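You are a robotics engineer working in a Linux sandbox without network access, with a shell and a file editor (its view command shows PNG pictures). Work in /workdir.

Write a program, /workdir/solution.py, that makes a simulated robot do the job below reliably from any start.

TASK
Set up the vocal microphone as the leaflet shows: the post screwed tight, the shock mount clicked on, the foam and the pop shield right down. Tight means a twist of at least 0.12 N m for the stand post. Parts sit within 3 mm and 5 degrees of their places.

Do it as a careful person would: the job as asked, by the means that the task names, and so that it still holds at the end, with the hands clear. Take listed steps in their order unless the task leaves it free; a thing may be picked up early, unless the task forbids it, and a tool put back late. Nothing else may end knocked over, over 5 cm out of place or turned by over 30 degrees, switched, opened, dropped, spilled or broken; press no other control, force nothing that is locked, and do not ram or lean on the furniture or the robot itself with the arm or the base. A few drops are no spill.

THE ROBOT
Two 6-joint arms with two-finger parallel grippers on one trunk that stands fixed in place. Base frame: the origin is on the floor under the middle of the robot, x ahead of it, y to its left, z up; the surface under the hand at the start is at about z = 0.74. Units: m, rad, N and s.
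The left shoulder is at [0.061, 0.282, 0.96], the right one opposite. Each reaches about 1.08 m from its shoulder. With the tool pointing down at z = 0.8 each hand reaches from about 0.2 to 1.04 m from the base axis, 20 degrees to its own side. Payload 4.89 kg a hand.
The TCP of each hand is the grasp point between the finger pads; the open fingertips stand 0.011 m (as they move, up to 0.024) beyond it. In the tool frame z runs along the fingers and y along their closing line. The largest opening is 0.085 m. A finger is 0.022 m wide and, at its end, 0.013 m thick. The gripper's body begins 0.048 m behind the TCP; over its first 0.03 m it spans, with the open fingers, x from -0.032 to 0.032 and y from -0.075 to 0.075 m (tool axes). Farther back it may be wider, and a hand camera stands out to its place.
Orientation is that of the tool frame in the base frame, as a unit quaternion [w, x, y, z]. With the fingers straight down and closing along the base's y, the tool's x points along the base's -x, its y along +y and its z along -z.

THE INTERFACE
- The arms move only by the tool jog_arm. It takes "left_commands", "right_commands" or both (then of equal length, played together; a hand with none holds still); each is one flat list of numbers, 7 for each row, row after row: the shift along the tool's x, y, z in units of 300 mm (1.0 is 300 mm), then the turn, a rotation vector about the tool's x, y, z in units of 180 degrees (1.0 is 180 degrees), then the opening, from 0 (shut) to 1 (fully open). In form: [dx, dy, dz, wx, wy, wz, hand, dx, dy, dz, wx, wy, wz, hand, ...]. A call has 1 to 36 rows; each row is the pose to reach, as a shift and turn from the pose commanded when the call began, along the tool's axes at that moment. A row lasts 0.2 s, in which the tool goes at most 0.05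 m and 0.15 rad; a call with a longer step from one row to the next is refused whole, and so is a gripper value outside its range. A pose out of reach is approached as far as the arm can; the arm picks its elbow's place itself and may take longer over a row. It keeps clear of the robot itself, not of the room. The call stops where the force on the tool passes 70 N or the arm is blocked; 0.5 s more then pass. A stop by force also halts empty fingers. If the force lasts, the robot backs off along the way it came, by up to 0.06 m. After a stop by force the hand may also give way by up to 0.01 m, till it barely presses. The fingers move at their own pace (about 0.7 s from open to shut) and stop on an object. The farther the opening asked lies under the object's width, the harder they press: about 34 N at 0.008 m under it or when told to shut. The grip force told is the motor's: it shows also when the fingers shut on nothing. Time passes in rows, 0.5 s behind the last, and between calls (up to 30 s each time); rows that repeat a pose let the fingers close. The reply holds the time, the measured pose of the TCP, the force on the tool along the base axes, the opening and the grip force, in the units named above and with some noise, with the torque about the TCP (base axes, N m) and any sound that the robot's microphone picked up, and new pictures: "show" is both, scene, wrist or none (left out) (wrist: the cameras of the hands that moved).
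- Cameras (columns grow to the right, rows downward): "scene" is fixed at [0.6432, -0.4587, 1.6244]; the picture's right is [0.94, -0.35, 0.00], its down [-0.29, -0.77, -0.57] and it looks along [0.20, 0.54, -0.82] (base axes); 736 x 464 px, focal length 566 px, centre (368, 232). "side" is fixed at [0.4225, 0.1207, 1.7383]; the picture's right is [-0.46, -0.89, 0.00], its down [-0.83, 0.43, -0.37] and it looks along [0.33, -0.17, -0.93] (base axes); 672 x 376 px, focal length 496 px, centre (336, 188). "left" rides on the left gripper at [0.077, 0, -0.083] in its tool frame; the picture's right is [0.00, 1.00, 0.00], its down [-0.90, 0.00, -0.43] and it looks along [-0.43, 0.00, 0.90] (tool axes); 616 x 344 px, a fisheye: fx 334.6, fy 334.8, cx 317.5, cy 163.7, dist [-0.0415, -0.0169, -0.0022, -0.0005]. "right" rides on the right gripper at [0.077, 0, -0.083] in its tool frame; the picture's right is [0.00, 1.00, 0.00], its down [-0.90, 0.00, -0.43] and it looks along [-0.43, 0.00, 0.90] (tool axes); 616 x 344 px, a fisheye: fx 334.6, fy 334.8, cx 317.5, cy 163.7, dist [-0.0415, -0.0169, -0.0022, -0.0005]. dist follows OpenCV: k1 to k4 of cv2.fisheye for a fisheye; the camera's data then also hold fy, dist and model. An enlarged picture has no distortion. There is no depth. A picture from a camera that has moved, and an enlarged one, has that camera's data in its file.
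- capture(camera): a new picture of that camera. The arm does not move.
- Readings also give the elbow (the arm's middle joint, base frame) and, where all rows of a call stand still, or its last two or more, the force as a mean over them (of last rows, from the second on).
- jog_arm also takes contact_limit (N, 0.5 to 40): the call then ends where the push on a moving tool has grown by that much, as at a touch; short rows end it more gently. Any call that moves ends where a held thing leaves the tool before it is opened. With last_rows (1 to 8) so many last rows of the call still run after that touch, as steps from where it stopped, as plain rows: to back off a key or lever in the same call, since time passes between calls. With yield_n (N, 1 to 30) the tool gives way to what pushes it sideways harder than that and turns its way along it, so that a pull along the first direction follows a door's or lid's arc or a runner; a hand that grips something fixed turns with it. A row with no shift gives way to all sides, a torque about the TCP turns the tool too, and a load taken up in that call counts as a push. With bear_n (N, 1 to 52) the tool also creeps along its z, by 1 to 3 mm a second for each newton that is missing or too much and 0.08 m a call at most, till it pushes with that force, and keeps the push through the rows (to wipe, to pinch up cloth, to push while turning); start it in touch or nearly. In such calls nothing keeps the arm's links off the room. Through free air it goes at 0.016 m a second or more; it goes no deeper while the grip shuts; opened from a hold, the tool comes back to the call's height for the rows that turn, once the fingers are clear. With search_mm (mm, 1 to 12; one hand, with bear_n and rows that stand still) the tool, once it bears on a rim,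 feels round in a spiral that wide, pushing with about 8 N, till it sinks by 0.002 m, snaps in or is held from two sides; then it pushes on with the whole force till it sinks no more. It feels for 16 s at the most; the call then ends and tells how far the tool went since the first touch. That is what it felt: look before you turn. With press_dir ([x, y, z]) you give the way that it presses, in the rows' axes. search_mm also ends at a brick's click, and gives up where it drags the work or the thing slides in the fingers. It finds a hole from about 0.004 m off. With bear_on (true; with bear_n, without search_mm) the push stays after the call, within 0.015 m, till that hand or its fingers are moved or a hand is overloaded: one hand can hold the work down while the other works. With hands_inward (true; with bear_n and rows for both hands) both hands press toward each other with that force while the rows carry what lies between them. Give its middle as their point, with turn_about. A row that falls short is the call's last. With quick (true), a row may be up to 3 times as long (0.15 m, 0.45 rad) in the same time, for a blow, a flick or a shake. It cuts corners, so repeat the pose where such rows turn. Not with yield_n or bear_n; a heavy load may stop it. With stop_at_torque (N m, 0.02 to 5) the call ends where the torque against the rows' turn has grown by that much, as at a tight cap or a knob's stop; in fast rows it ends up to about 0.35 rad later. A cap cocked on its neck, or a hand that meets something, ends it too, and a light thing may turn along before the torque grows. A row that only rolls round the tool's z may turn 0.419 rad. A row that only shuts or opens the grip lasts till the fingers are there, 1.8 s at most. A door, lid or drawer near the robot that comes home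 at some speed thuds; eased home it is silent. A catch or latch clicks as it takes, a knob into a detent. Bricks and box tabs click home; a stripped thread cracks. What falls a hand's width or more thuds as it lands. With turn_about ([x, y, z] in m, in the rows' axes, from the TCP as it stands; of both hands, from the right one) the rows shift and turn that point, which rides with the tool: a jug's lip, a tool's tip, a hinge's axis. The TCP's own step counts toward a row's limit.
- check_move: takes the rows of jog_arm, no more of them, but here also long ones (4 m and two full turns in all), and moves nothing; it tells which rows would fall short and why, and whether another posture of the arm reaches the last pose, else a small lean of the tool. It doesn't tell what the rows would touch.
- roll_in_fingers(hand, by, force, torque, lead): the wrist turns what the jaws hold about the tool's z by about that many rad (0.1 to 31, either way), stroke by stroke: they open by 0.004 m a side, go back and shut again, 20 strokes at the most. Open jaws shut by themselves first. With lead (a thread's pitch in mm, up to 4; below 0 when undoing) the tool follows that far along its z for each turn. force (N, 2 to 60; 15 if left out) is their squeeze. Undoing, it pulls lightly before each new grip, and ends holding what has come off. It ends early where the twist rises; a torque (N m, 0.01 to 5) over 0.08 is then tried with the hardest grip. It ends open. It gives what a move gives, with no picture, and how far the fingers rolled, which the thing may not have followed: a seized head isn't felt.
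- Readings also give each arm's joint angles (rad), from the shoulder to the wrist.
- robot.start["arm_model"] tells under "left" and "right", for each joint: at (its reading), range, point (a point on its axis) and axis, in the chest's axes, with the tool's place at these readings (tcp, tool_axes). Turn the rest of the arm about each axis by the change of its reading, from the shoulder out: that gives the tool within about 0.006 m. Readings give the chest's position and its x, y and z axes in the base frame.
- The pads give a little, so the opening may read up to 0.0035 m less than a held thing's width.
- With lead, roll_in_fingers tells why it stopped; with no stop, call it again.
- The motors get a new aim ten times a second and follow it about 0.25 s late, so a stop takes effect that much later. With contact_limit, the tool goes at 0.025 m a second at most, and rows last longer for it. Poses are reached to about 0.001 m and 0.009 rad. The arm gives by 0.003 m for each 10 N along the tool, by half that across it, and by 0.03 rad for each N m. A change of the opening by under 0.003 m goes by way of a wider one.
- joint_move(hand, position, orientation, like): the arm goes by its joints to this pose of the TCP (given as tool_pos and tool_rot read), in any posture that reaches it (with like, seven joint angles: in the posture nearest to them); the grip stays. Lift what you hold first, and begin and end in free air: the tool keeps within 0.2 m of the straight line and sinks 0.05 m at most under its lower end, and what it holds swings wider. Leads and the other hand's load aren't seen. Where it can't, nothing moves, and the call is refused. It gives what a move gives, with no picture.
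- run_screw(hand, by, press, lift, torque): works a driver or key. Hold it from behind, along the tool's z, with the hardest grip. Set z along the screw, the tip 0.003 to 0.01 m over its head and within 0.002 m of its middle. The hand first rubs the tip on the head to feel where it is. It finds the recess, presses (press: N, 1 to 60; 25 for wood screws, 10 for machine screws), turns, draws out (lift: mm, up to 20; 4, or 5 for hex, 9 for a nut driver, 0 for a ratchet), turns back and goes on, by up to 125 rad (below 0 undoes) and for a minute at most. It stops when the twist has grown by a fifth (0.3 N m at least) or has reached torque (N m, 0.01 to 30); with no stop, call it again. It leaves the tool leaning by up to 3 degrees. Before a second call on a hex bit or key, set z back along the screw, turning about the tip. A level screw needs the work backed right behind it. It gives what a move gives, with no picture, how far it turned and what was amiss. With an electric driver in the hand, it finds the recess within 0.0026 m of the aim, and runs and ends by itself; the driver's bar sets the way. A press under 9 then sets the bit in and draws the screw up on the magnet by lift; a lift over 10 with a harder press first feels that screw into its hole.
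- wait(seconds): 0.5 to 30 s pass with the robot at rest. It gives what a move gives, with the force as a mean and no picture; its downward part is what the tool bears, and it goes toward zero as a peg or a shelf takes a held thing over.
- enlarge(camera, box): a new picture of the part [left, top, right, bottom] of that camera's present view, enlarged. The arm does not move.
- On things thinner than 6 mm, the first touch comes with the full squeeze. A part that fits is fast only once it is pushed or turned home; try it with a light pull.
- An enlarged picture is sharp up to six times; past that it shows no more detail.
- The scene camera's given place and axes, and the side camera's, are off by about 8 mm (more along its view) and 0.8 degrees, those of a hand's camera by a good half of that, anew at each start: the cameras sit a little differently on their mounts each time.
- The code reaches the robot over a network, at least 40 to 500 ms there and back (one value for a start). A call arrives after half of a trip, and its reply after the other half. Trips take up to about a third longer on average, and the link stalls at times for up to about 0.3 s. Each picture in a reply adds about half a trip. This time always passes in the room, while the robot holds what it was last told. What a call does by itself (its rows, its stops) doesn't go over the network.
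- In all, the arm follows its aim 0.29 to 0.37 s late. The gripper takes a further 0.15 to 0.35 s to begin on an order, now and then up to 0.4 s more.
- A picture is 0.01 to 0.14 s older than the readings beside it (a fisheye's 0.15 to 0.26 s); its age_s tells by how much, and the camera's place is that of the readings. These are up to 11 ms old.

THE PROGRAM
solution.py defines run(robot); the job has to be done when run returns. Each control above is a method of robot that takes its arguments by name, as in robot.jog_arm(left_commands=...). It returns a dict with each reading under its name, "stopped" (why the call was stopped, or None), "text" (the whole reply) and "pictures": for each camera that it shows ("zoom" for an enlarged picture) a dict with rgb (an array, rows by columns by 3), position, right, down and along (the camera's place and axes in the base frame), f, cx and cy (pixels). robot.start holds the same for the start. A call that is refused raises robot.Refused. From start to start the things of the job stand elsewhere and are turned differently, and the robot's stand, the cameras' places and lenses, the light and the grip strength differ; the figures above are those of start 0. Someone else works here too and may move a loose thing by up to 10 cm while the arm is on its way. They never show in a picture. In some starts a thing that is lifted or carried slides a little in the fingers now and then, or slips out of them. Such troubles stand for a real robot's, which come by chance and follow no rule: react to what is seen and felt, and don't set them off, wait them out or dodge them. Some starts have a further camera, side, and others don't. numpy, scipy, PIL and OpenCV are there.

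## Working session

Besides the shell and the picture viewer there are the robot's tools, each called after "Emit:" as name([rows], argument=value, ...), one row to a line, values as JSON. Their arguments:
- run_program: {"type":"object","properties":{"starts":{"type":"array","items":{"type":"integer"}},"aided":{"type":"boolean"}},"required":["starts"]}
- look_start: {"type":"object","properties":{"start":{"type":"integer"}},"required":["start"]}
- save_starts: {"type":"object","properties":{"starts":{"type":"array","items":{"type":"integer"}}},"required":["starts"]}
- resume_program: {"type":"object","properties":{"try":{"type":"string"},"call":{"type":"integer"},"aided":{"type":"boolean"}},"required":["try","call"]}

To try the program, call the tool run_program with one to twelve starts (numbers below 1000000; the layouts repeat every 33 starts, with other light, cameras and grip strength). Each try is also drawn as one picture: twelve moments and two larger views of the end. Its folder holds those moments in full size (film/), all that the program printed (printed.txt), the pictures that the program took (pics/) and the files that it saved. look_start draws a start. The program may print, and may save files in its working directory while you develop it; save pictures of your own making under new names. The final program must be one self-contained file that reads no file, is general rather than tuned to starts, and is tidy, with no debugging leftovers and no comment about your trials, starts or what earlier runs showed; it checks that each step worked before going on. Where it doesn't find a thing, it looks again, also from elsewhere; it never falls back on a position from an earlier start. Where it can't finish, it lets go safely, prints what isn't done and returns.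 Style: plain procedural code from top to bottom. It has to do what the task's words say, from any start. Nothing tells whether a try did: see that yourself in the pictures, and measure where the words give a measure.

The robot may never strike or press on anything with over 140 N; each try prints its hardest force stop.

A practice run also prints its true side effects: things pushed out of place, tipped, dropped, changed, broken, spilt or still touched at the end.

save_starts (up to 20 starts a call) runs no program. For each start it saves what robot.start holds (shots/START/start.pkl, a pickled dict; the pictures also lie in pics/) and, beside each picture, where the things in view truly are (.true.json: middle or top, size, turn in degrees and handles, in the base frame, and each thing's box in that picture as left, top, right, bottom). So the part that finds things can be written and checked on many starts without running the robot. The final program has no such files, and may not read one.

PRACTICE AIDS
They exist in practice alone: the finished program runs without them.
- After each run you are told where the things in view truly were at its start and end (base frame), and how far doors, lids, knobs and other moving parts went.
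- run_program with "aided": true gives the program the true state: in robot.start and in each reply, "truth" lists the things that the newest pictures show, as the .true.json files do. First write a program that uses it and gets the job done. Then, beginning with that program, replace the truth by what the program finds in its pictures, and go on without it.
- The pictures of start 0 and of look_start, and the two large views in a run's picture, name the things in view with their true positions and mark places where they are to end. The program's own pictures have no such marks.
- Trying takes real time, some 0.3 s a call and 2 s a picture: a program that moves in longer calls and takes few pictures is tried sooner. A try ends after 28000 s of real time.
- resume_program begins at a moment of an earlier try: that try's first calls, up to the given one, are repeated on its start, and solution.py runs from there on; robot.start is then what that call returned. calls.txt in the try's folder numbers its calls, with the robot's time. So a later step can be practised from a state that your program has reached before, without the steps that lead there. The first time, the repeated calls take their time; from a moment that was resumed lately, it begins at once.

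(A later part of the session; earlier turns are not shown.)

```bash
cd /workdir && cat src/d_see.py src/e_fit.py src/f_search.py src/g_clutter.py
```

```text
# ---------------------------------------------------------------- pictures

def make_view(picture, hand, blockers):
    """A hand camera's picture with its pose as told, and a mask of where the robot's hands don't cover it."""
    axes = Rotation.from_matrix(np.c_[picture['right'], picture['down'], picture['along']]).as_matrix()
    told, rgb = frame_of(picture['position'], axes), np.asarray(picture['rgb'], np.uint8)
    view = SimpleNamespace(hand=hand, told=told, frame=told, focal=picture['f'], blockers=blockers, rgb=rgb,
                           centre=np.array([picture['cx'], picture['cy']]) - 0.5,
                           tone=np.log(rgb.astype(np.float32) + 20), mask=np.ones(rgb.shape[:2], np.float32))
    for corners in map(corners_of, blockers):
        if to_local(told, corners)[:, 2].min() > 0.01:
            cv2.fillConvexPoly(view.mask, cv2.convexHull(project(view, corners).astype(np.int32)), 0)
    view.mask = cv2.erode(view.mask, np.ones((9, 9), np.uint8))
    return view


def project(view, points):
    local = to_local(view.frame, points)
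    return (view.centre + view.focal * local[..., :2] / np.maximum(local[..., 2:], 1e-3)).astype(np.float32)


def in_picture(view, pixels, border=2):
    return ((pixels > border) & (pixels < np.array(view.rgb.shape[1::-1]) - 1 - border)).all(-1)


def sample(image, pixels):
    flat = pixels.reshape(-1, 2)
    padded = np.resize(flat, (len(flat) // 4096 + 1, 4096, 2))
    values = cv2.remap(image, padded, None, cv2.INTER_LINEAR, borderMode=cv2.BORDER_CONSTANT)
    return values.reshape(-1, *image.shape[2:])[:len(flat)].reshape(*pixels.shape[:-1], *image.shape[2:])


def best_peaks(profiles, weights=1):
    """The place (with its fraction) and the height of the best local maximum in each row."""
    middle = profiles[:, 1:-1]
    peaks = (middle >= profiles[:, :-2]) & (middle > profiles[:, 2:])
    rows, k = np.arange(len(profiles)), (middle * peaks * weights).argmax(1) + 1
    before, top, after = (profiles[rows, k + d] for d in (-1, 0, 1))
    fraction = np.clip(0.5 * (before - after) / np.minimum(before - 2 * top + after, -1e-9), -0.5, 0.5)
    return k + fraction, top * peaks[rows, k - 1]


# ---------------------------------------------------------------- calibration on the board

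def find_board(views):
    """The board's rough pose: the rectangle that is bluer than the wood around it."""
    step = 4 * MM
    plane = lattice(*(np.arange(a, b, step) for a, b in zip(WORK_LOW, WORK_HIGH)), [BOARD_TOP])[:, :, 0]
    total, count = 0, 1e-3
    for view in views:
        pixels = project(view, plane)
        seen = sample(view.mask, pixels)
        total = total + seen * np.clip(sample(view.tone[..., 2] - view.tone[..., 0], pixels), -0.5, 0.1)
        count = count + seen
    blue = np.where(count > 0.5, total / count, -0.4).astype(np.float32)
    patch, found = lattice(*[np.arange(-72, 73) * step] * 2, [0])[:, :, 0], []
    for yaw in np.arange(-44, 45, 2) * DEGREE:
        beyond = (np.abs(to_local(spun(yaw), patch)[..., :2]) - BOARD_HALF).max(-1)
        kernel = np.where(beyond < 0, 1.0 * (beyond > -0.03), -0.85 * (beyond < 0.03))
        score = cv2.filter2D(blue, -1, kernel / np.abs(kernel).sum(), borderType=cv2.BORDER_REPLICATE)
        found.append((score.max(), yaw, score.argmax()))
    _, yaw, place = max(found)
    return motion(plane.reshape(-1, 3)[place], UP * yaw)


def grid_offsets(view, ridges, board, reach):
    """Points on the board's grid lines, their normals, and how far off the picture shows the lines."""
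    marks = lattice(np.arange(-3, 4) * GRID_PITCH, np.arange(-0.1625, 0.17, 0.025), [0]).reshape(-1, 3)
    points = to_world(board, np.r_[marks, marks[:, [1, 0, 2]]])
    across = np.repeat(board[:3, :2].T, len(marks), axis=0)
    lengthwise = np.cross(across, UP)
    offsets = np.arange(-reach, reach, 0.3 * MM)
    pixels = project(view, points[:, None, None] + across[:, None, None] * offsets[:, None, None]
                     + lengthwise[:, None, None] * np.linspace(-0.01, 0.01, 21)[:, None])
    strips = sample(ridges, pixels)
    profiles = strips.mean(2)
    place, height = best_peaks(profiles)
    plain = (strips.std(2).max(1) < 0.016) & (profiles.min(1) > -0.014)
    good = in_picture(view, pixels).all((1, 2)) & plain & (height > 0.004) & (height < 0.028)
    normals = unit(np.cross(lengthwise, points - view.frame[:3, 3]))
    errors = (offsets[0] + place * 0.3 * MM) * (normals * across).sum(1)
    return points[good], normals[good], errors[good]


def correct(cell, view):
    view.frame = frame_of(cell.offset[view.hand]) @ view.told @ cell.mounting[view.hand]


def calibrate(cell, views):
    """Solves for the board's pose, each camera's mounting and each arm's offset.
    Returns how many stretches of grid line each camera has matched."""
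    rough = find_board(views)
    ridges = []
    for view in views:
        grey = view.tone.mean(2)
        ridges.append(np.clip(cv2.GaussianBlur(grey, (0, 0), 0.8) - cv2.GaussianBlur(grey, (0, 0), 2.5), -0.03, 0.03))
    # Unknowns: board x, y, yaw; for each hand its offset, camera shift and camera turn; the same for each view.
    spread = np.r_[0.02, 0.02, 0.05, np.tile([2, 2, 4, 5, 5, 10, 8, 8, 8], 2) * MM,
                   np.tile([0.2, 0.2, 0.2, 0.7, 0.7, 0.7], len(views)) * MM]
    first = dict(left=3, right=12)
    x = np.zeros(len(spread))

    def apply():
        cell.board = rough @ motion((x[0], x[1], 0), UP * x[2])
        for hand, i in first.items():
            cell.offset[hand], cell.mounting[hand] = x[i:i + 3], motion(x[i + 3:i + 6], x[i + 6:i + 9])
        for k, view in enumerate(views):
            correct(cell, view)
            view.frame = view.frame @ motion(*x[21 + 6 * k:27 + 6 * k].reshape(2, 3))

    for reach in np.array([16, 16, 10, 6, 4, 3, 3]) * MM:
        apply()
        rows, errors, hands = [], [], []
        for k, view in enumerate(views):
            points, normals, error = grid_offsets(view, ridges[k], cell.board, reach)
            row, i, axes = np.zeros((len(points), len(x))), first[view.hand], view.frame[:3, :3]
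            camera = np.c_[normals @ axes, np.cross(points - view.frame[:3, 3], normals) @ axes]
            row[:, :2] = normals @ rough[:3, :2]
            row[:, 2] = np.cross(points - cell.board[:3, 3], normals)[:, 2]
            row[:, i:i + 9], row[:, 21 + 6 * k:27 + 6 * k] = -np.c_[normals, camera], -camera
            rows.append(row)
            errors.append(error)
            hands += [view.hand] * len(points)
        rows, errors, step = np.concatenate(rows), np.concatenate(errors), np.zeros(len(x))
        for scale in reach / np.array([2, 4, 8, 12]):
            weighted = rows.T / (scale ** 2 + (errors - rows @ step) ** 2)
            step = np.linalg.solve(weighted @ rows + np.diag(spread ** -2), weighted @ errors - x / spread ** 2)
        x = x + step
    apply()
    matched = np.array(hands)[np.abs(errors - rows @ step) < 0.3 * MM]
    return {hand: (matched == hand).sum() for hand in SIDE}


def ground_at(cell, points):
    """The height of the table or the board under each point."""
    on_board = (np.abs(to_local(cell.board, points)[..., :2]) < BOARD_HALF).all(-1)
    return np.where(on_board, BOARD_TOP, TABLE_TOP)


# ---------------------------------------------------------------- fitting a shape to pictures

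def clear_edges(view, shape, others, spacing):
    """The shape's edge points and normals that lie in the picture with nothing in front."""
    eye = view.frame[:3, 3]
    middle = np.mean([to_world(piece.frame, piece.middle) for piece in shape], axis=0)
    if not in_picture(view, project(view, middle), -0.3 * view.focal):
        return np.zeros((0, 3)), np.zeros((0, 3))
    points, normals = visible_edges(shape, eye, spacing)
    clear = in_picture(view, project(view, points), 8)
    clear[clear] = ray_gap(view.blockers + others, points[clear], eye, 3 * MM) > 1.5 * MM
    return points[clear], normals[clear]


def edge_offsets(view, points, normals, reach):
    """How far along each normal the picture shows an edge, and how plain (0 to 1) that edge is."""
    sight = points - view.frame[:3, 3]
    pixel = norm(sight, axis=1).mean() / view.focal
    step = max(0.6 * pixel, reach / 12)
    count = int(reach / step) + 5
    offsets = np.arange(-count, count + 1) * step
    aside = np.cross(normals, unit(sight)) * max(1.5 * pixel, 0.4 * MM)
    line = points[:, None] + normals[:, None] * offsets[:, None]
    strips = sample(view.tone, project(view, line + aside[:, None] * np.array([-1, 0, 1])[:, None, None, None]))
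    slopes = norm(ndimage.gaussian_filter1d(strips.mean(0), 1.2, axis=1, order=1, mode='nearest'), axis=2)
    drift = ndimage.gaussian_filter1d(norm(strips[2] - strips[0], axis=2), 1.2, axis=1, mode='nearest')
    place, height = best_peaks(slopes, np.exp(-(offsets[1:-1] / reach) ** 2))
    drift = drift[np.arange(len(place)), np.round(place).astype(int)]
    return offsets[0] + place * step, height ** 2 / (height ** 2 + (0.25 * drift) ** 2 + 0.02 ** 2)


def fit(views, shape, pose, others, pivot, spread, reach):
    """Moves a shape until its edges lie on those of the pictures. It may stray from its first
    pose by about spread (three shifts, three turns) along the axes of the pivot frame.
    Returns the pose, the share of its edges that the pictures confirm, and their number."""
    x, start, spread = np.zeros(6), pose, np.array(spread)
    for rounds, stage in enumerate(np.geomspace(reach, 1.2 * MM, 7)):
        if rounds % 3 == 0:
            edges = [(view, *clear_edges(view, placed(shape, pose), others, 3 * MM)) for view in views]
            edges = [(view, to_local(pose, p), n @ pose[:3, :3]) for view, p, n in edges if len(p) > 5]
        if not edges:
            return start, 0.0, 0
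        rows, errors, weights, slack = [], [], [], []
        for view, points, normals in edges:
            points, normals = to_world(pose, points), normals @ pose[:3, :3].T
            error, weight = edge_offsets(view, points, normals, stage)
            normals = normals @ pivot[:3, :3]
            rows.append(np.c_[normals, np.cross(to_local(pivot, points), normals)])
            errors.append(error)
            weights.append(weight)
            slack.append(np.full(len(error), 0.5 * MM + 0.5 * norm(pose[:3, 3] - view.frame[:3, 3]) / view.focal))
        rows, errors, weights, slack = map(np.concatenate, (rows, errors, weights, slack))
        step = np.zeros(6)
        for scale in stage / np.array([1.5, 3, 3]):
            weighted = rows.T * weights / (1 + ((errors - rows @ step) / scale) ** 2) ** 2 / (1.5 * MM) ** 2
            step = np.linalg.solve(weighted @ rows + np.diag(spread ** -2), weighted @ errors - x / spread ** 2)
        x = x + step
        pose = pivot @ motion(x[:3], x[3:]) @ inv(pivot) @ start
    return pose, np.mean(weights * (np.abs(errors - rows @ step) < slack)), len(errors)

# ---------------------------------------------------------------- searching for a part

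FREE = [0.02, 0.02, 0.02, 0.3, 0.3, 0.3]
FLAT = [0.02, 0.02, 1e-5, 1e-5, 1e-5, 0.3]


def add_search_maps(view):
    """Adds how well each pixel suits each kind of surface, and where edges of eight directions lie near."""
    tone, sharp = cv2.GaussianBlur(view.tone, (0, 0), 2), cv2.GaussianBlur(view.tone, (0, 0), 1)
    red, green, blue = cv2.split(tone - np.median(tone[::8, ::8], axis=(0, 1)) / 2)
    grey = tone.mean(2)
    light = grey - np.percentile(grey[::8, ::8], 75)
    neutral = np.clip((0.7 - np.ptp([red, green, blue], axis=0)) / 0.2, 0, 1)
    busy = cv2.morphologyEx(sharp.mean(2), cv2.MORPH_GRADIENT, np.ones((15, 15)))
    tints = dict(orange=np.clip((tone[..., 0] - tone[..., 1] - 0.35) / 0.2, 0, 1),
                 dark=np.clip((-light - 0.25) / 0.25, 0, 1) * neutral,
                 metal=np.clip((busy - 0.1) / 0.15, 0, 1) * np.clip((light + 1.1) / 0.3, 0, 1) * neutral)
    view.tints = {name: np.float32(np.dstack([tint * view.mask, view.mask])) for name, tint in tints.items()}
    dx, dy = (np.array(cv2.split(cv2.Sobel(sharp, -1, *order, scale=1 / 8))) for order in ((1, 0), (0, 1)))
    xx, xy, yy = (dx * dx).sum(0), (dx * dy).sum(0), (dy * dy).sum(0)
    strengths = [np.uint8(127 * ((xx * c * c + 2 * xy * c * s + yy * s * s) / (xx + yy + 0.03 ** 2)) ** 3)
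                 for c, s, _ in np.float32(level_directions(16)[:8])]
    view.edges = {}
    for radius in (2, 4):
        disc = cv2.getStructuringElement(cv2.MORPH_ELLIPSE, (2 * radius + 1, 2 * radius + 1))
        near = np.float32([cv2.dilate(strength, disc) for strength in strengths])
        view.edges[radius] = np.pad(np.int8((near - 0.6 * near.mean(0)) * view.mask), ((0, 0), (1, 1), (1, 1)))


def outline_templates(piece, count):
    """A turned piece's edge points and normals as seen from every tenth degree off its axis."""
    templates = []
    for angle in np.clip(np.arange(19) * 10, 1, 179) * DEGREE:
        eye = piece.middle + 0.4 * np.array([np.sin(angle), 0, np.cos(angle)])
        points, normals = visible_edges(placed([piece], inv(piece.frame)), eye, 2 * MM)
        pick = np.linspace(0, len(points) - 1, count).astype(int)
        templates.append(np.r_[points[pick], points[pick] + MM * normals[pick]] - piece.middle)
    return np.float32(templates)


def match(views, radius, templates, centres, axes):
    """Scores many guesses of a turned piece's centre and axis against the pictures' edges."""
    total, count, half = np.zeros(len(centres)), np.full(len(centres), 1.5), templates.shape[1] // 2
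    for view in views:
        seen, edges = sample(view.mask, project(view, centres)) > 0.5, view.edges[radius]
        for chunk in np.array_split(np.flatnonzero(seen), len(centres) // 4000 + 1):
            centre, z = np.float32(to_local(view.frame, centres[chunk])), np.float32(axes[chunk] @ view.frame[:3, :3])
            y = unit(np.cross(centre, z))
            angle = np.arccos(np.clip(-(unit(centre) * z).sum(1), -1, 1))
            local = templates[np.round(angle / (10 * DEGREE)).astype(int)] @ np.stack([np.cross(y, z), y, z], 1)
            local += centre[:, None]
            u, v = (local[..., k] / local[..., 2] * np.float32(view.focal) for k in (0, 1))
            way = np.round(np.arctan2(v[:, half:] - v[:, :half], u[:, half:] - u[:, :half]) * (8 / np.pi)).astype(int)
            col = np.clip(u[:, :half] + np.float32(view.centre[0] + 1.5), 0, edges.shape[2] - 1).astype(int)
            row = np.clip(v[:, :half] + np.float32(view.centre[1] + 1.5), 0, edges.shape[1] - 1).astype(int)
            total[chunk] += edges[way & 7, row, col].mean(1)
        count += seen
    return total / count


def guesses(cell, views, part, axes, gaps, others):
    """Centres and axes for a part's main piece at which the pictures show its colour,
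    with its lowest point within the gaps above the ground."""
    piece = part.shape[0]
    radii, heights = (piece.outline - [0, part.tint_at]).T
    drops = -(np.outer(axes[:, 2], heights) - np.outer(np.sqrt(1 - axes[:, 2] ** 2), radii)).min(1)
    levels = np.arange(TABLE_TOP + drops.min() + gaps[0], BOARD_TOP + drops.max() + gaps[1] + 5 * MM, 5 * MM)
    spots = lattice(*(np.arange(a, b, 5 * MM) for a, b in zip(WORK_LOW, WORK_HIGH)), levels).reshape(-1, 3)
    sums = sum(sample(view.tints[part.tint], project(view, spots)) for view in views)
    votes = np.minimum(sums[:, 0] / (sums[:, 1] + 1), 0.75)
    spots, votes = spots[votes > 0.55], votes[votes > 0.55]
    free = distance_to(others, spots) > 4 * MM
    spots, votes = spots[free], votes[free]
    gap = np.float32(spots[:, 2] - ground_at(cell, spots))[:, None] - np.float32(drops)
    pairs = np.flatnonzero((gap > gaps[0]) & (gap < gaps[1]))
    i, j = np.divmod(pairs[::len(pairs) // 1200000 + 1], len(axes))
    return spots[i] + axes[j] * (piece.middle[2] - part.tint_at), axes[j], votes[i]


def best_guesses(views, piece, centres, axes, votes):
    """The few best distinct guesses, each sharpened by a local search, as frames of the piece."""
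    keep = np.argsort(-match(views, 4, outline_templates(piece, 14), centres, axes) * votes)[:15000]
    centres, axes, templates = centres[keep], axes[keep], outline_templates(piece, 48)
    scores = match(views, 4, templates, centres, axes) * votes[keep]
    least, rng, frames = 0.6 * max(scores.max(), 0), np.random.default_rng(0), []
    while len(frames) < 5 and scores.max() > least:
        centre, axis = centres[scores.argmax()], axes[scores.argmax()]
        scores[(norm(centres - centre, axis=1) < 0.015) & (axes @ axis > 0.85)] = 0
        for size in (1, 0.7, 0.4, 0.25):
            shifts, leans = rng.normal(size=(2, 300, 3)) * size * (np.arange(300) > 0)[:, None]
            near, ways = centre + shifts * 2.5 * MM, unit(axis + leans * 0.08)
            local = match(views, 2, templates, near, ways)
            centre, axis = near[local.argmax()], ways[local.argmax()]
        frames.append((local.max(), along_axis(centre, axis) @ frame_of(-piece.middle)))
    frames.sort(key=lambda entry: -entry[0])
    return [frame for score, frame in frames[:3] if score > 0.75 * frames[0][0]]


def best_spin(views, part, frame):
    """The part's pose from that of its main piece: spun until its mark lies on the pictures' edges."""
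    poses = np.array([frame @ spun(angle * DEGREE) @ inv(part.shape[0].frame) for angle in range(360)])
    marks = poses @ part.mark.frame @ frame_of(part.mark.middle)
    return poses[match(views, 2, outline_templates(part.mark, 48), marks[:, :3, 3], marks[:, :3, 2]).argmax()]


def settle(cell, views, part, pose, others, reach):
    """Fits a loose part; one that stands about upright on the ground is set quite upright."""
    pivot = pose @ frame_of(to_world(part.shape[0].frame, part.shape[0].middle))
    pose, share, count = fit(views, part.shape, pose, others, pivot, FREE, reach)
    foot = np.r_[pose[:2, 3], ground_at(cell, pose[:3, 3])]
    if part is not SHIELD and tilt_of(pose) < 4 * DEGREE and abs(pose[2, 3] - foot[2]) < 3 * MM:
        pose = motion(foot, UP * np.arctan2(pose[1, 0], pose[0, 0]))
        pose, share, count = fit(views, part.shape, pose, others, pose, FLAT, 2 * MM)
    return pose, share, count


def search(cell, views, part, others):
    """Looks for a part all over the table: as it usually stands, lying, leaning, and on top of something."""
    piece, best, ways = part.shape[0], (None, 0.0, 0), directions(400)
    usual = (level_directions(24), (0.138, 0.150)) if part is SHIELD else (UP[None], (-3 * MM, 3 * MM))
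    lying, resting = (np.abs(ways[:, 2]) < 0.25) | (np.abs(ways[:, 2]) > 0.95), (-3 * MM, 6 * MM)
    for axes, gaps in (usual, (ways[lying], resting), (ways[~lying], resting), (ways[lying], (6 * MM, 0.06))):
        centres, axes, votes = guesses(cell, views, part, axes, gaps, others)
        for frame in best_guesses(views, piece, centres, axes, votes) if len(votes) else []:
            pose = frame @ inv(piece.frame)
            if part.mark:
                pose = best_spin(views, part, fit(views, [piece], pose, others, frame, FREE, 3 * MM)[0] @ piece.frame)
            best = max(best, settle(cell, views, part, pose, others, 3 * MM), key=lambda entry: entry[1])
        if best[1] > part.sure:
            break
    return best

# ---------------------------------------------------------------- other things on the table

def triangulate_features(views):
    """Points at which at least three pictures show the same feature."""
    sift, found = cv2.SIFT_create(2500, contrastThreshold=0.02), []
    for view in views:
        marks, looks = sift.detectAndCompute(cv2.cvtColor(view.rgb, cv2.COLOR_RGB2GRAY), np.uint8(view.mask))
        if marks:
            rays = np.c_[(cv2.KeyPoint_convert(marks) - view.centre) / view.focal, np.ones(len(marks))]
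            found.append((view.frame[:3, 3], unit(rays) @ view.frame[:3, :3].T, unit(np.sqrt(looks))))
    points, sources = [], []
    for pair, ((eye, rays, looks), (eye2, rays2, looks2)) in enumerate(combinations(found, 2)):
        aside = np.abs(unit(np.cross(rays, eye2 - eye)) @ rays2.T)
        likeness = np.where(aside < 0.004, looks @ looks2.T, 0)
        i, j = np.arange(len(rays)), likeness.argmax(1)
        normals = np.cross(rays, rays2[j])
        depth = (np.cross(eye2 - eye, rays2[j]) * normals).sum(1) / (normals * normals).sum(1)
        good = (likeness[i, j] > 0.88) & (likeness.argmax(0)[j] == i) & (norm(normals, axis=1) > 0.15) & (depth > 0.1)
        points.append((eye + rays * depth[:, None])[good])
        sources += [pair] * good.sum()
    points, sources = np.concatenate(points), np.array(sources)
    return points[[len(set(sources[near])) >= 3 for near in cKDTree(points).query_ball_point(points, 3 * MM)]]


def thinned(points, spacing):
    return points[np.unique(np.round(points / spacing), axis=0, return_index=True)[1]]


def find_clutter(cell, views):
    """Points that fill the things which are no parts of the job, and the board's edge."""
    points = thinned(triangulate_features(views), 8 * MM)
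    height = points[:, 2] - ground_at(cell, points)
    keep = (height > 5 * MM) & (height < 0.3) & (distance_to(standing_shapes(cell), points) > 0.012)
    points, low = points[keep], height[keep] < 0.015
    bodies = points[~low][(cdist(points[~low], points[~low]) < 0.06).sum(1) >= 4]
    i, j = np.nonzero(cdist(bodies, bodies) < 0.1)
    skin = thinned(np.linspace(bodies[i], bodies[j], 7).reshape(-1, 3), 0.01)
    # What stands taller than the synthesiser is a sheet whose top the pictures may have missed.
    tops = np.where(skin[:, 2] > TABLE_TOP + 0.14, TABLE_TOP + 0.27, skin[:, 2])
    columns = np.linspace(skin * [1, 1, 0] + UP * TABLE_TOP, skin * [1, 1, 0] + np.outer(tops, UP), 20)
    corners = to_world(cell.board, np.c_[BOARD_HALF * [[1, 1], [1, -1], [-1, -1], [-1, 1]], np.zeros(4)])
    return np.concatenate([points[low], thinned(np.r_[skin, columns.reshape(-1, 3)], 0.015),
                           np.linspace(corners, np.roll(corners, 1, 0), 60).reshape(-1, 3)])
```

```bash
cd /workdir && cat src/h_move.py src/i_look.py src/j_grasp.py
```

```text
# ---------------------------------------------------------------- what stands where

def holder_of(cell, part):
    return next((hand for hand in SIDE if cell.held[hand] and cell.held[hand].part is part), None)


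def standing_shapes(cell, leave_out=()):
    """The pieces of the parts that are in no hand, and the pop shield's holder."""
    return cell.fixtures + [piece for part in PARTS if part.name in cell.poses and part.name not in leave_out
                            for piece in placed(part.shape, cell.poses[part.name])]


def tool_of(cell, hand):
    w, x, y, z = cell.reading[f'{hand}_tool_rot']
    return frame_of(cell.offset[hand] + cell.reading[f'{hand}_tool_pos'], Rotation.from_quat([x, y, z, w]).as_matrix())


def aim_of(cell, hand):
    """Where the tool was last sent; it stands up to a millimetre and half a degree off that."""
    return frame_of(cell.offset[hand]) @ cell.aim[hand]


def bare_hand(opening):
    return fingers(opening) + HOUSING + CAMERA_BOX


def hand_shape(cell, hand):
    """The gripper and what it holds, in the tool frame."""
    held = cell.held[hand]
    return bare_hand(cell.reading[f'{hand}_opening']) + (placed(held.part.shape, held.pose) if held else [])


def surroundings(cell, hand=None, leave_out=()):
    """What an arm has to keep off; the other arm counts only where the hand is named."""
    points, balls = [cell.clutter, surface_points(standing_shapes(cell, leave_out))], np.zeros((1, 3))
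    if hand:
        tool = tool_of(cell, OTHER[hand])
        points.append(surface_points(placed(hand_shape(cell, OTHER[hand]), tool), 0.012))
        balls = arm_balls(arm_chain(OTHER[hand], joints_for(OTHER[hand], tool))[1])
    return SimpleNamespace(tree=cKDTree(np.concatenate(points)), balls=balls)


def clearance(cell, around, hand, tool, shape):
    """How far the arm, with this shape at its end, stays from the things around and from the ground."""
    joints = joints_for(hand, tool)
    if joint_margin(joints) < 0:
        return np.array([-1.0, -1.0])
    balls, pieces = arm_balls(arm_chain(hand, joints)[1]), placed(shape, tool)
    gaps = [around.tree.query(balls, distance_upper_bound=0.2)[0].min() - 0.07, cdist(balls, around.balls).min() - 0.14,
            distance_to(pieces, around.balls).min() - 0.07, 0.05]
    for piece in pieces:
        near = around.tree.query_ball_point(to_world(piece.frame, piece.middle), norm(piece.half) + 0.05)
        if near:
            gaps.append(distance_to([piece], around.tree.data[near]).min())
    corners = np.concatenate([corners_of(piece) for piece in pieces])
    return np.array([min(gaps), min((corners[:, 2] - ground_at(cell, corners)).min(), balls[:, 2].min() - 0.81)])


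# ---------------------------------------------------------------- moving

def jog(cell, hand, tools, **options):
    """Plays tool poses as rows, and makes sure that the hand still holds what it held."""
    back = inv(aim_of(cell, hand))
    rows = [np.r_[(back @ tool)[:3, 3] / 0.3, turn_of(back @ tool) / np.pi, cell.opening[hand] / FULL_OPENING]
            for tool in tools]
    reply = cell.robot.jog_arm(**{f'{hand}_commands': np.concatenate(rows).tolist()}, **options)
    cell.reading.update(reply)
    error = inv(tools[-1]) @ tool_of(cell, hand)
    # A small miss is the arm's own coarseness; a larger one means that its aim lies elsewhere.
    shift, turn = (miss if norm(miss) > coarseness else miss / 4
                   for miss, coarseness in ((error[:3, 3], 1.2 * MM), (turn_of(error), 0.009)))
    cell.aim[hand] = frame_of(-cell.offset[hand]) @ tools[-1] @ motion(shift, turn)
    for side, held in cell.held.items():
        if held and cell.reading[f'{side}_opening'] < held.width / 2:
            cell.held[side] = None
            raise Trouble(f'the {held.part.name} has slipped out of the fingers')
    return reply


def follow(cell, hand, tools, rest=2, **options):
    """Plays any number of tool poses; each call ends with some rows in which the arm comes to rest."""
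    for first in range(0, len(tools), 34):
        rows = tools[first:first + 34]
        reply = jog(cell, hand, rows + rows[-1:] * rest, **options)
        if reply['stopped']:
            break
    return reply


def slide(cell, hand, goal, step=0.03, **options):
    """Moves the tool along a straight line."""
    start = aim_of(cell, hand)
    shift, turn = to_local(start, goal[:3, 3]), turn_of(inv(start) @ goal)
    count = int(max(norm(shift) / step, norm(turn) / 0.1)) + 1
    return follow(cell, hand, [start @ motion(shift * k / count, turn * k / count) for k in range(1, count + 1)],
                  **options)


def approach(cell, hand, goal):
    """Slides slowly to a pose close to things, and stops at the first touch."""
    stopped = slide(cell, hand, goal, step=5 * MM, contact_limit=4)['stopped']
    print('   reach', ((tool_of(cell, hand) - goal)[:3, 3] / MM).round(1), (turn_of(inv(goal) @ tool_of(cell, hand)) / MM).round(0))  # dbg
    if not stopped and norm((tool_of(cell, hand) - goal)[:3, 3]) > 1.2 * MM:
        stopped = slide(cell, hand, goal)['stopped']
        print('   reach2', ((tool_of(cell, hand) - goal)[:3, 3] / MM).round(1))  # dbg
    if stopped or norm((tool_of(cell, hand) - goal)[:3, 3]) > 3 * MM:
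        raise Trouble(f'the {hand} hand falls short of its goal: {stopped}')


def set_opening(cell, hand, opening):
    cell.opening[hand] = min(opening, FULL_OPENING)
    jog(cell, hand, [aim_of(cell, hand)] * 2)


def joint_path(hand, stops):
    """Tool poses, a row apart, on the way through some sets of joint angles."""
    tools = []
    for start, end in zip(stops, stops[1:]):
        probes = [arm_chain(hand, joints)[0] for joints in np.linspace(start, end, 9)]
        pace = max(max(norm((b - a)[:3, 3]) / 0.04, norm(turn_of(inv(a) @ b)) / 0.125) for a, b in zip(probes, probes[1:]))
        tools += [arm_chain(hand, joints)[0] for joints in np.linspace(start, end, int(8 * pace) + 2)[1:]]
    return tools


def plan_path(cell, hand, goal):
    """A free way to the goal: straight, over the top, or by a random detour. None if there is none."""
    around, shape, start = surroundings(cell, hand), hand_shape(cell, hand), tool_of(cell, hand)
    ends = [joints_for(hand, tool) for tool in (start, goal)]
    room = [clearance(cell, around, hand, tool, shape).min() for tool in (start, goal)]

    def roomy(tool):
        # Less room is accepted only close to an end that has less itself.
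        away = [norm((tool - end)[:3, 3]) + 0.1 * norm(turn_of(inv(end) @ tool)) for end in (start, goal)]
        return clearance(cell, around, hand, tool, shape).min() > min(0.03, *(np.array(room) + np.array(away) / 8 - 3 * MM))

    detours = [[]] + [[joints_for(hand, raised(start, a)), joints_for(hand, raised(goal, b))]
                      for a, b in sorted(product((0, 0.06, 0.13, 0.22), repeat=2), key=sum)[1:]]
    for size in np.linspace(0.1, 0.5, 120):
        detours.append([end + (cell.rng.normal(size=6) * [0.7, 0.7, 1, 1, 1, 1.5] - [0, 0.7, 0, 0, 0, 0]) * size
                        for end in ends])
    for detour in detours:
        if all(joint_margin(joints) > 0 and roomy(arm_chain(hand, joints)[0]) for joints in detour):
            tools = joint_path(hand, [ends[0], *detour, ends[1]])
            if all(map(roomy, tools[2::4] + tools[::4] + tools[1::2])):
                return tools
    return None


def travel(cell, hand, goal, path=None):
    path = path or plan_path(cell, hand, goal)
    if path is None:
        raise Trouble(f'the {hand} arm has no free way')
    reply = follow(cell, hand, path)
    if reply['stopped'] or norm((tool_of(cell, hand) - goal)[:3, 3]) > 0.015:
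        raise Trouble(f'the {hand} arm did not arrive: {reply["stopped"]}')


def park(cell, hand):
    goal = motion((0.42, 0.5 * SIDE[hand], 1.15), (0, np.pi, 0))
    if norm((tool_of(cell, hand) - goal)[:3, 3]) > 0.02:
        travel(cell, hand, goal)

# ---------------------------------------------------------------- looking

# For the left hand: where the camera is, what it looks at, and its heading in degrees.
SURVEY = [((0.72, 0.00, 1.17), (0.86, 0.16), 60), ((0.62, 0.16, 1.17), (0.70, 0.16), 10),
          ((0.50, -0.04, 1.14), (0.78, 0.02), -20), ((0.50, 0.28, 1.14), (0.76, 0.08), -35),
          ((0.74, 0.36, 1.14), (0.76, 0.06), -90), ((0.76, 0.12, 1.18), (0.80, 0.08), -160)]


def viewing_pose(eye, target, side):
    """The tool pose whose camera, on the given side of the hand, sees the target clear of the fingers."""
    along = unit(target - eye)
    y = unit(cross(along, side))
    z = np.cos(0.28) * along + np.sin(0.28) * cross(y, along)
    return frame_of(eye, np.array([cross(y, z), y, z]).T) @ frame_of(-CAMERA_AT)


def look(cell, hand, target, radius):
    """An enlarged picture, from where the hand is, of the space around a point."""
    lens, tool = cell.lens[hand], tool_of(cell, hand)
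    local = to_local(tool @ lens.frame, target)
    middle = lens.centre + lens.focal * np.arccos(unit(local)[2]) * unit(local[:2])
    half = np.clip(lens.focal * np.arctan(radius / norm(local)), 35, lens.size[1] / 2 - 2)
    middle = np.clip(middle, half + 1, lens.size - half - 1)
    reply = cell.robot.enlarge(camera=hand, box=np.r_[middle - half, middle + half].astype(int).tolist())
    blockers = [placed(fingers(cell.reading[f'{side}_opening']) + HOUSING + CAMERA_BOX * (side != hand),
                       tool_of(cell, side)) for side in SIDE]
    view = make_view(reply['pictures']['zoom'], hand, sum(blockers, []))
    correct(cell, view)
    return view


def survey(cell, shift):
    """Pictures of the table from many sides, by each hand that is empty; the shift moves what they aim at."""
    views = []
    for hand in ('right', 'left'):
        if cell.held[hand]:
            continue
        park(cell, OTHER[hand])
        set_opening(cell, hand, FULL_OPENING)
        mirror = np.array([1, SIDE[hand], 1])
        for eye, target, heading in SURVEY:
            eye = (eye + np.array([0, shift[1], 0.02 * any(shift)])) * mirror + [0, 0.03, 0]
            target = np.r_[np.add(target, shift), BOARD_TOP] * mirror + [0, 0.03, 0]
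            goal = viewing_pose(eye, target, -spun(heading * DEGREE)[:3, 0] * mirror)
            path = plan_path(cell, hand, goal) if joint_margin(joints_for(hand, goal)) > 0.02 else None
            if path:
                travel(cell, hand, goal, path)
                views.append(look(cell, hand, target, 0.68 * norm(target - eye)))
        park(cell, hand)
    return views


def seat_of(cell, part):
    return cell.poses[part.on.name] @ part.seat


def move_stack(cell, pose):
    """Gives the base a new pose, and with it all that sits on it."""
    change = pose @ inv(cell.poses[BASE.name])
    for part in [BASE] + cell.fitted:
        cell.poses[part.name] = change @ cell.poses[part.name]


def fit_on_seat(cell, views, part):
    """The best fit of a part on or somewhat above its seat."""
    seat, others = seat_of(cell, part), standing_shapes(cell, [part.name])
    spread, best = [1.5 * MM, 1.5 * MM, 5 * MM, 0.04, 0.04, 0.04], (None, 0.0, 0)
    leans = (0, 0.03, -0.03, 0.06, -0.06) if part is SHIELD else (0,)
    for height, lean in product(np.arange(0, part.depth, 6 * MM), leans):
        start = seat @ motion(UP * height, (0, lean, 0))
        found = fit(views, part.shape, start, others, start, spread, 4 * MM)
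        best = max(best, found, key=lambda entry: entry[1])
        if best[1] > part.sure + 0.15:
            break
    return best


def find_parts(cell, views, current):
    """Finds the base and the loose parts anew. The current part may have come to sit on its place."""
    for view in views:
        add_search_maps(view)
    fitted = [part.name for part in cell.fitted]
    loose = [part for part in PARTS if part.name not in fitted and not holder_of(cell, part)]
    for number, part in enumerate(loose):
        others = standing_shapes(cell, [later.name for later in loose[number:]] + fitted * (part is BASE))
        pose, share, count = None, 0, 0
        if part is current and part.on.name in cell.poses:
            pose, share, count = fit_on_seat(cell, views, part)
        if share < part.sure and part.name in cell.poses:
            pose, share, count = settle(cell, views, part, cell.poses[part.name], others, 4 * MM)
        if share < part.sure:
            pose, share, count = search(cell, views, part, others)
        print('DEBUG found', part.name, None if pose is None else (pose[:3, 3].round(4), round(tilt_of(pose) / DEGREE)), round(share, 2), count)
        if share < 0.85 * part.sure or count < 100:
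            cell.missing.add(part.name)
            continue
        cell.missing.discard(part.name)
        if part is BASE and cell.fitted:
            move_stack(cell, pose)
        cell.poses[part.name] = pose


def look_around(cell, current):
    """Surveys the table, again from elsewhere if need be, until the base and the current part are found."""
    views = []
    for shift in ((0, 0), (0.06, 0.14), (-0.1, 0.07)):
        views = views[-12:] + survey(cell, shift)
        if not cell.calibrated:
            cell.calibrated = min(calibrate(cell, views).values()) > 150
            if not cell.calibrated:
                continue
        find_parts(cell, views, current)
        if not len(cell.clutter):
            if SHIELD.name in cell.poses and tilt_of(cell.poses[SHIELD.name]) < 8 * DEGREE:
                cell.fixtures = placed([block((0, 0, 10.5), (26, 32, 21))], cell.poses[SHIELD.name])
            cell.clutter = find_clutter(cell, views)
        if not cell.missing & {BASE.name, current.name}:
            return
    raise Trouble(f'could not find the {" or the ".join(sorted(cell.missing)) or "board"}')


def watch(cell, hand, target, radius, across):
    """Brings a hand's camera to a clear side view of the space around a point, if it can along a direction."""
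    around, options = surroundings(cell, hand), []
    now = joints_for(hand, tool_of(cell, hand))
    set_opening(cell, hand, FULL_OPENING)
    for way, rise, distance, side in product(level_directions(24), (0.25, 0.5, 0.75), radius * np.array([2.3, 3, 3.8]), (UP, -UP)):
        eye = target + distance * (np.cos(rise) * way + np.sin(rise) * UP)
        tool = viewing_pose(eye, target, side)
        joints = joints_for(hand, tool)
        if joint_margin(joints) > 0.1:
            cost = 2 * rise + 4 * distance - 1.5 * abs(way @ across) + 0.08 * norm(joints - now) + 0.1 * cell.rng.random()
            options.append((cost, eye, tool))
    for _, eye, tool in sorted(options, key=lambda option: option[0]):
        sight = np.linspace(target, eye, 30)
        sight = sight[norm((sight - target)[:, :2], axis=1) > 0.042]
        if around.tree.query(sight)[0].min() > 0.011 and (clearance(cell, around, hand, tool, hand_shape(cell, hand)) > [0.035, 0.07]).all():
            path = plan_path(cell, hand, tool)
            if path:
                return travel(cell, hand, tool, path)
    raise Trouble(f'the {hand} hand finds no place to watch from')

# ---------------------------------------------------------------- picking a part up

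PICK_ROOM, RELEASE_ROOM, APPROACH, HOVER = 0.02, 0.011, 0.07, 0.035


def spins_of(part):
    """Turns about its axis that leave a part as it is."""
    return [spun(angle * DEGREE) for angle in range(0, 360, 180 if part is SHIELD else 15)]


def cheapest(cell, around, hand, choices, shape):
    """Of several series of tool poses, the least cramped one's cost and number."""
    ranked = []
    for number, tools in enumerate(choices):
        joints = [joints_for(hand, tool) for tool in tools]
        margin = min(map(joint_margin, joints))
        if margin > 0.03:
            ranked.append((2 * np.exp(-margin / 0.15) + 0.1 * abs(joints[0][5]) + 0.3 * abs(joints[0][4] - np.pi / 2), number))
    best = (np.inf, None)
    for cost, number in sorted(ranked):
        if cost > best[0]:
            break
        gaps = np.min([clearance(cell, around, hand, tool, shape) for tool in choices[number]], axis=0)
        if gaps.min() > 2 * MM:
            best = min(best, (cost + np.exp(-gaps / [0.012, 0.004]) @ [6, 2], number))
    return best


def best_placing(cell, around, hand, part, grasp, width):
    """The cost and the spin at which a part, held by this grasp, is best put on its seat."""
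    seat, spins = seat_of(cell, part), spins_of(part)
    choices = [(tool, raised(tool, part.depth + HOVER), backed(tool, APPROACH))
               for tool in (seat @ spin @ grasp for spin in spins)]
    cost, number = cheapest(cell, around, hand, choices, bare_hand(width + RELEASE_ROOM))
    return cost, None if number is None else spins[number]


def around_seat(cell, part):
    return surroundings(cell, leave_out=[part.name] + [part.on.name] * (part.on is not BASE))


def grasps_for(part):
    """Tool poses in a part's frame that touch neither it nor what it goes on, with their costs and widths."""
    solid, grasps = part.shape + placed(part.on.shape, inv(part.seat)), []
    for way in part.grips:
        points = surface_points(bare_hand(way.width + 2 * MM), 4 * MM)
        for pitch, stand_off in product(np.unique(np.r_[way.pitches, -way.pitches]), way.stand_offs):
            grasp = backed(spun(way.facing) @ motion(UP * way.height, (0, np.pi + pitch, 0)), stand_off)
            if distance_to(solid, to_world(grasp, points)).min() > 0:
                grasps.append((way.cost + abs(pitch) + 60 * (stand_off - way.stand_offs[0]), grasp, way.width))
    return grasps


def choose_grasp(cell, part):
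    """The hand, the spin, the grasp and its width that suit both the picking and the placing best."""
    pose, spins, best = cell.poses[part.name], spins_of(part), (np.inf, None)
    here, there = surroundings(cell, leave_out=[part.name]), around_seat(cell, part)
    options = [(cost + cell.doubt * cell.rng.random(), hand, grasp, width)
               for cost, grasp, width in grasps_for(part) for hand in SIDE]
    for cost, hand, grasp, width in sorted(options, key=lambda option: option[0]):
        if cost > best[0]:
            break
        choices = [(tool, backed(tool, APPROACH / 2), backed(tool, APPROACH), raised(tool, 0.06))
                   for tool in (pose @ spin @ grasp for spin in spins)]
        picking, number = cheapest(cell, here, hand, choices, bare_hand(width + PICK_ROOM) + fingers(width))
        if cost + picking < best[0]:
            total = cost + picking + best_placing(cell, there, hand, part, grasp, width)[0]
            best = min(best, (total, (hand, spins[number], grasp, width)), key=lambda entry: entry[0])
    if best[1] is None:
        raise Trouble(f'no hand can get at the {part.name}')
    print('DEBUG grasp', part.name, best[1][0], 'cost', round(best[0], 2), 'pitch', round(180 - tilt_of(best[1][2]) / DEGREE))
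    return best[1]


def check_loose(cell, hand, part):
    """Looks at a loose part from close by and refines its pose."""
    pose = cell.poses[part.name]
    middle = to_world(pose @ part.shape[0].frame, part.shape[0].middle)
    lean = 1e-5 if tilt_of(pose) < 1e-3 else 0.02
    pose, share, count = fit([look(cell, hand, middle, 0.09)], part.shape, pose, standing_shapes(cell, [part.name]),
                             frame_of(middle), [4 * MM, 4 * MM, lean / 20, lean, lean, 4 * lean], 5 * MM)
    print('DEBUG close', part.name, ((pose - cell.poses[part.name])[:3, 3] / MM).round(1), round(share, 2), count)
    if share < 0.4:
        raise Trouble(f'the {part.name} is no longer where it was')
    cell.poses[part.name] = pose


def pick_up(cell, part):
    if part is not SHIELD:
        pose = cell.poses[part.name]
        cell.poses[part.name] = along_axis(pose[:3, 3], pose[:3, 2])
    hand, spin, grasp, width = choose_grasp(cell, part)
    park(cell, OTHER[hand])
    set_opening(cell, hand, width + PICK_ROOM)
    travel(cell, hand, backed(cell.poses[part.name] @ spin @ grasp, APPROACH))
    check_loose(cell, hand, part)
    goal = cell.poses[part.name] @ spin @ grasp
    approach(cell, hand, goal)
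    set_opening(cell, hand, 0)
    if not -5 * MM < cell.reading[f'{hand}_opening'] - width < 2.5 * MM:
        raise Trouble(f'the fingers did not close well on the {part.name}')
    cell.held[hand] = SimpleNamespace(part=part, pose=inv(grasp), width=width, origin=goal)
    del cell.poses[part.name]
    slide(cell, hand, raised(goal, 0.06), step=0.015)
    return hand


def let_go(cell, hand):
    """Opens the fingers a little and draws the hand back."""
    held, tool = cell.held[hand], tool_of(cell, hand)
    if held:
        cell.poses[held.part.name], cell.held[hand] = tool @ held.pose, None
    set_opening(cell, hand, cell.reading[f'{hand}_opening'] + RELEASE_ROOM)
    slide(cell, hand, backed(tool, APPROACH), step=0.015)


def put_back(cell, hand):
    """Sets what the hand holds down where it was taken from."""
    origin = cell.held[hand].origin
    travel(cell, hand, raised(origin, 0.06))
    slide(cell, hand, raised(origin, -2 * MM), step=3 * MM, contact_limit=3)
    let_go(cell, hand)
```

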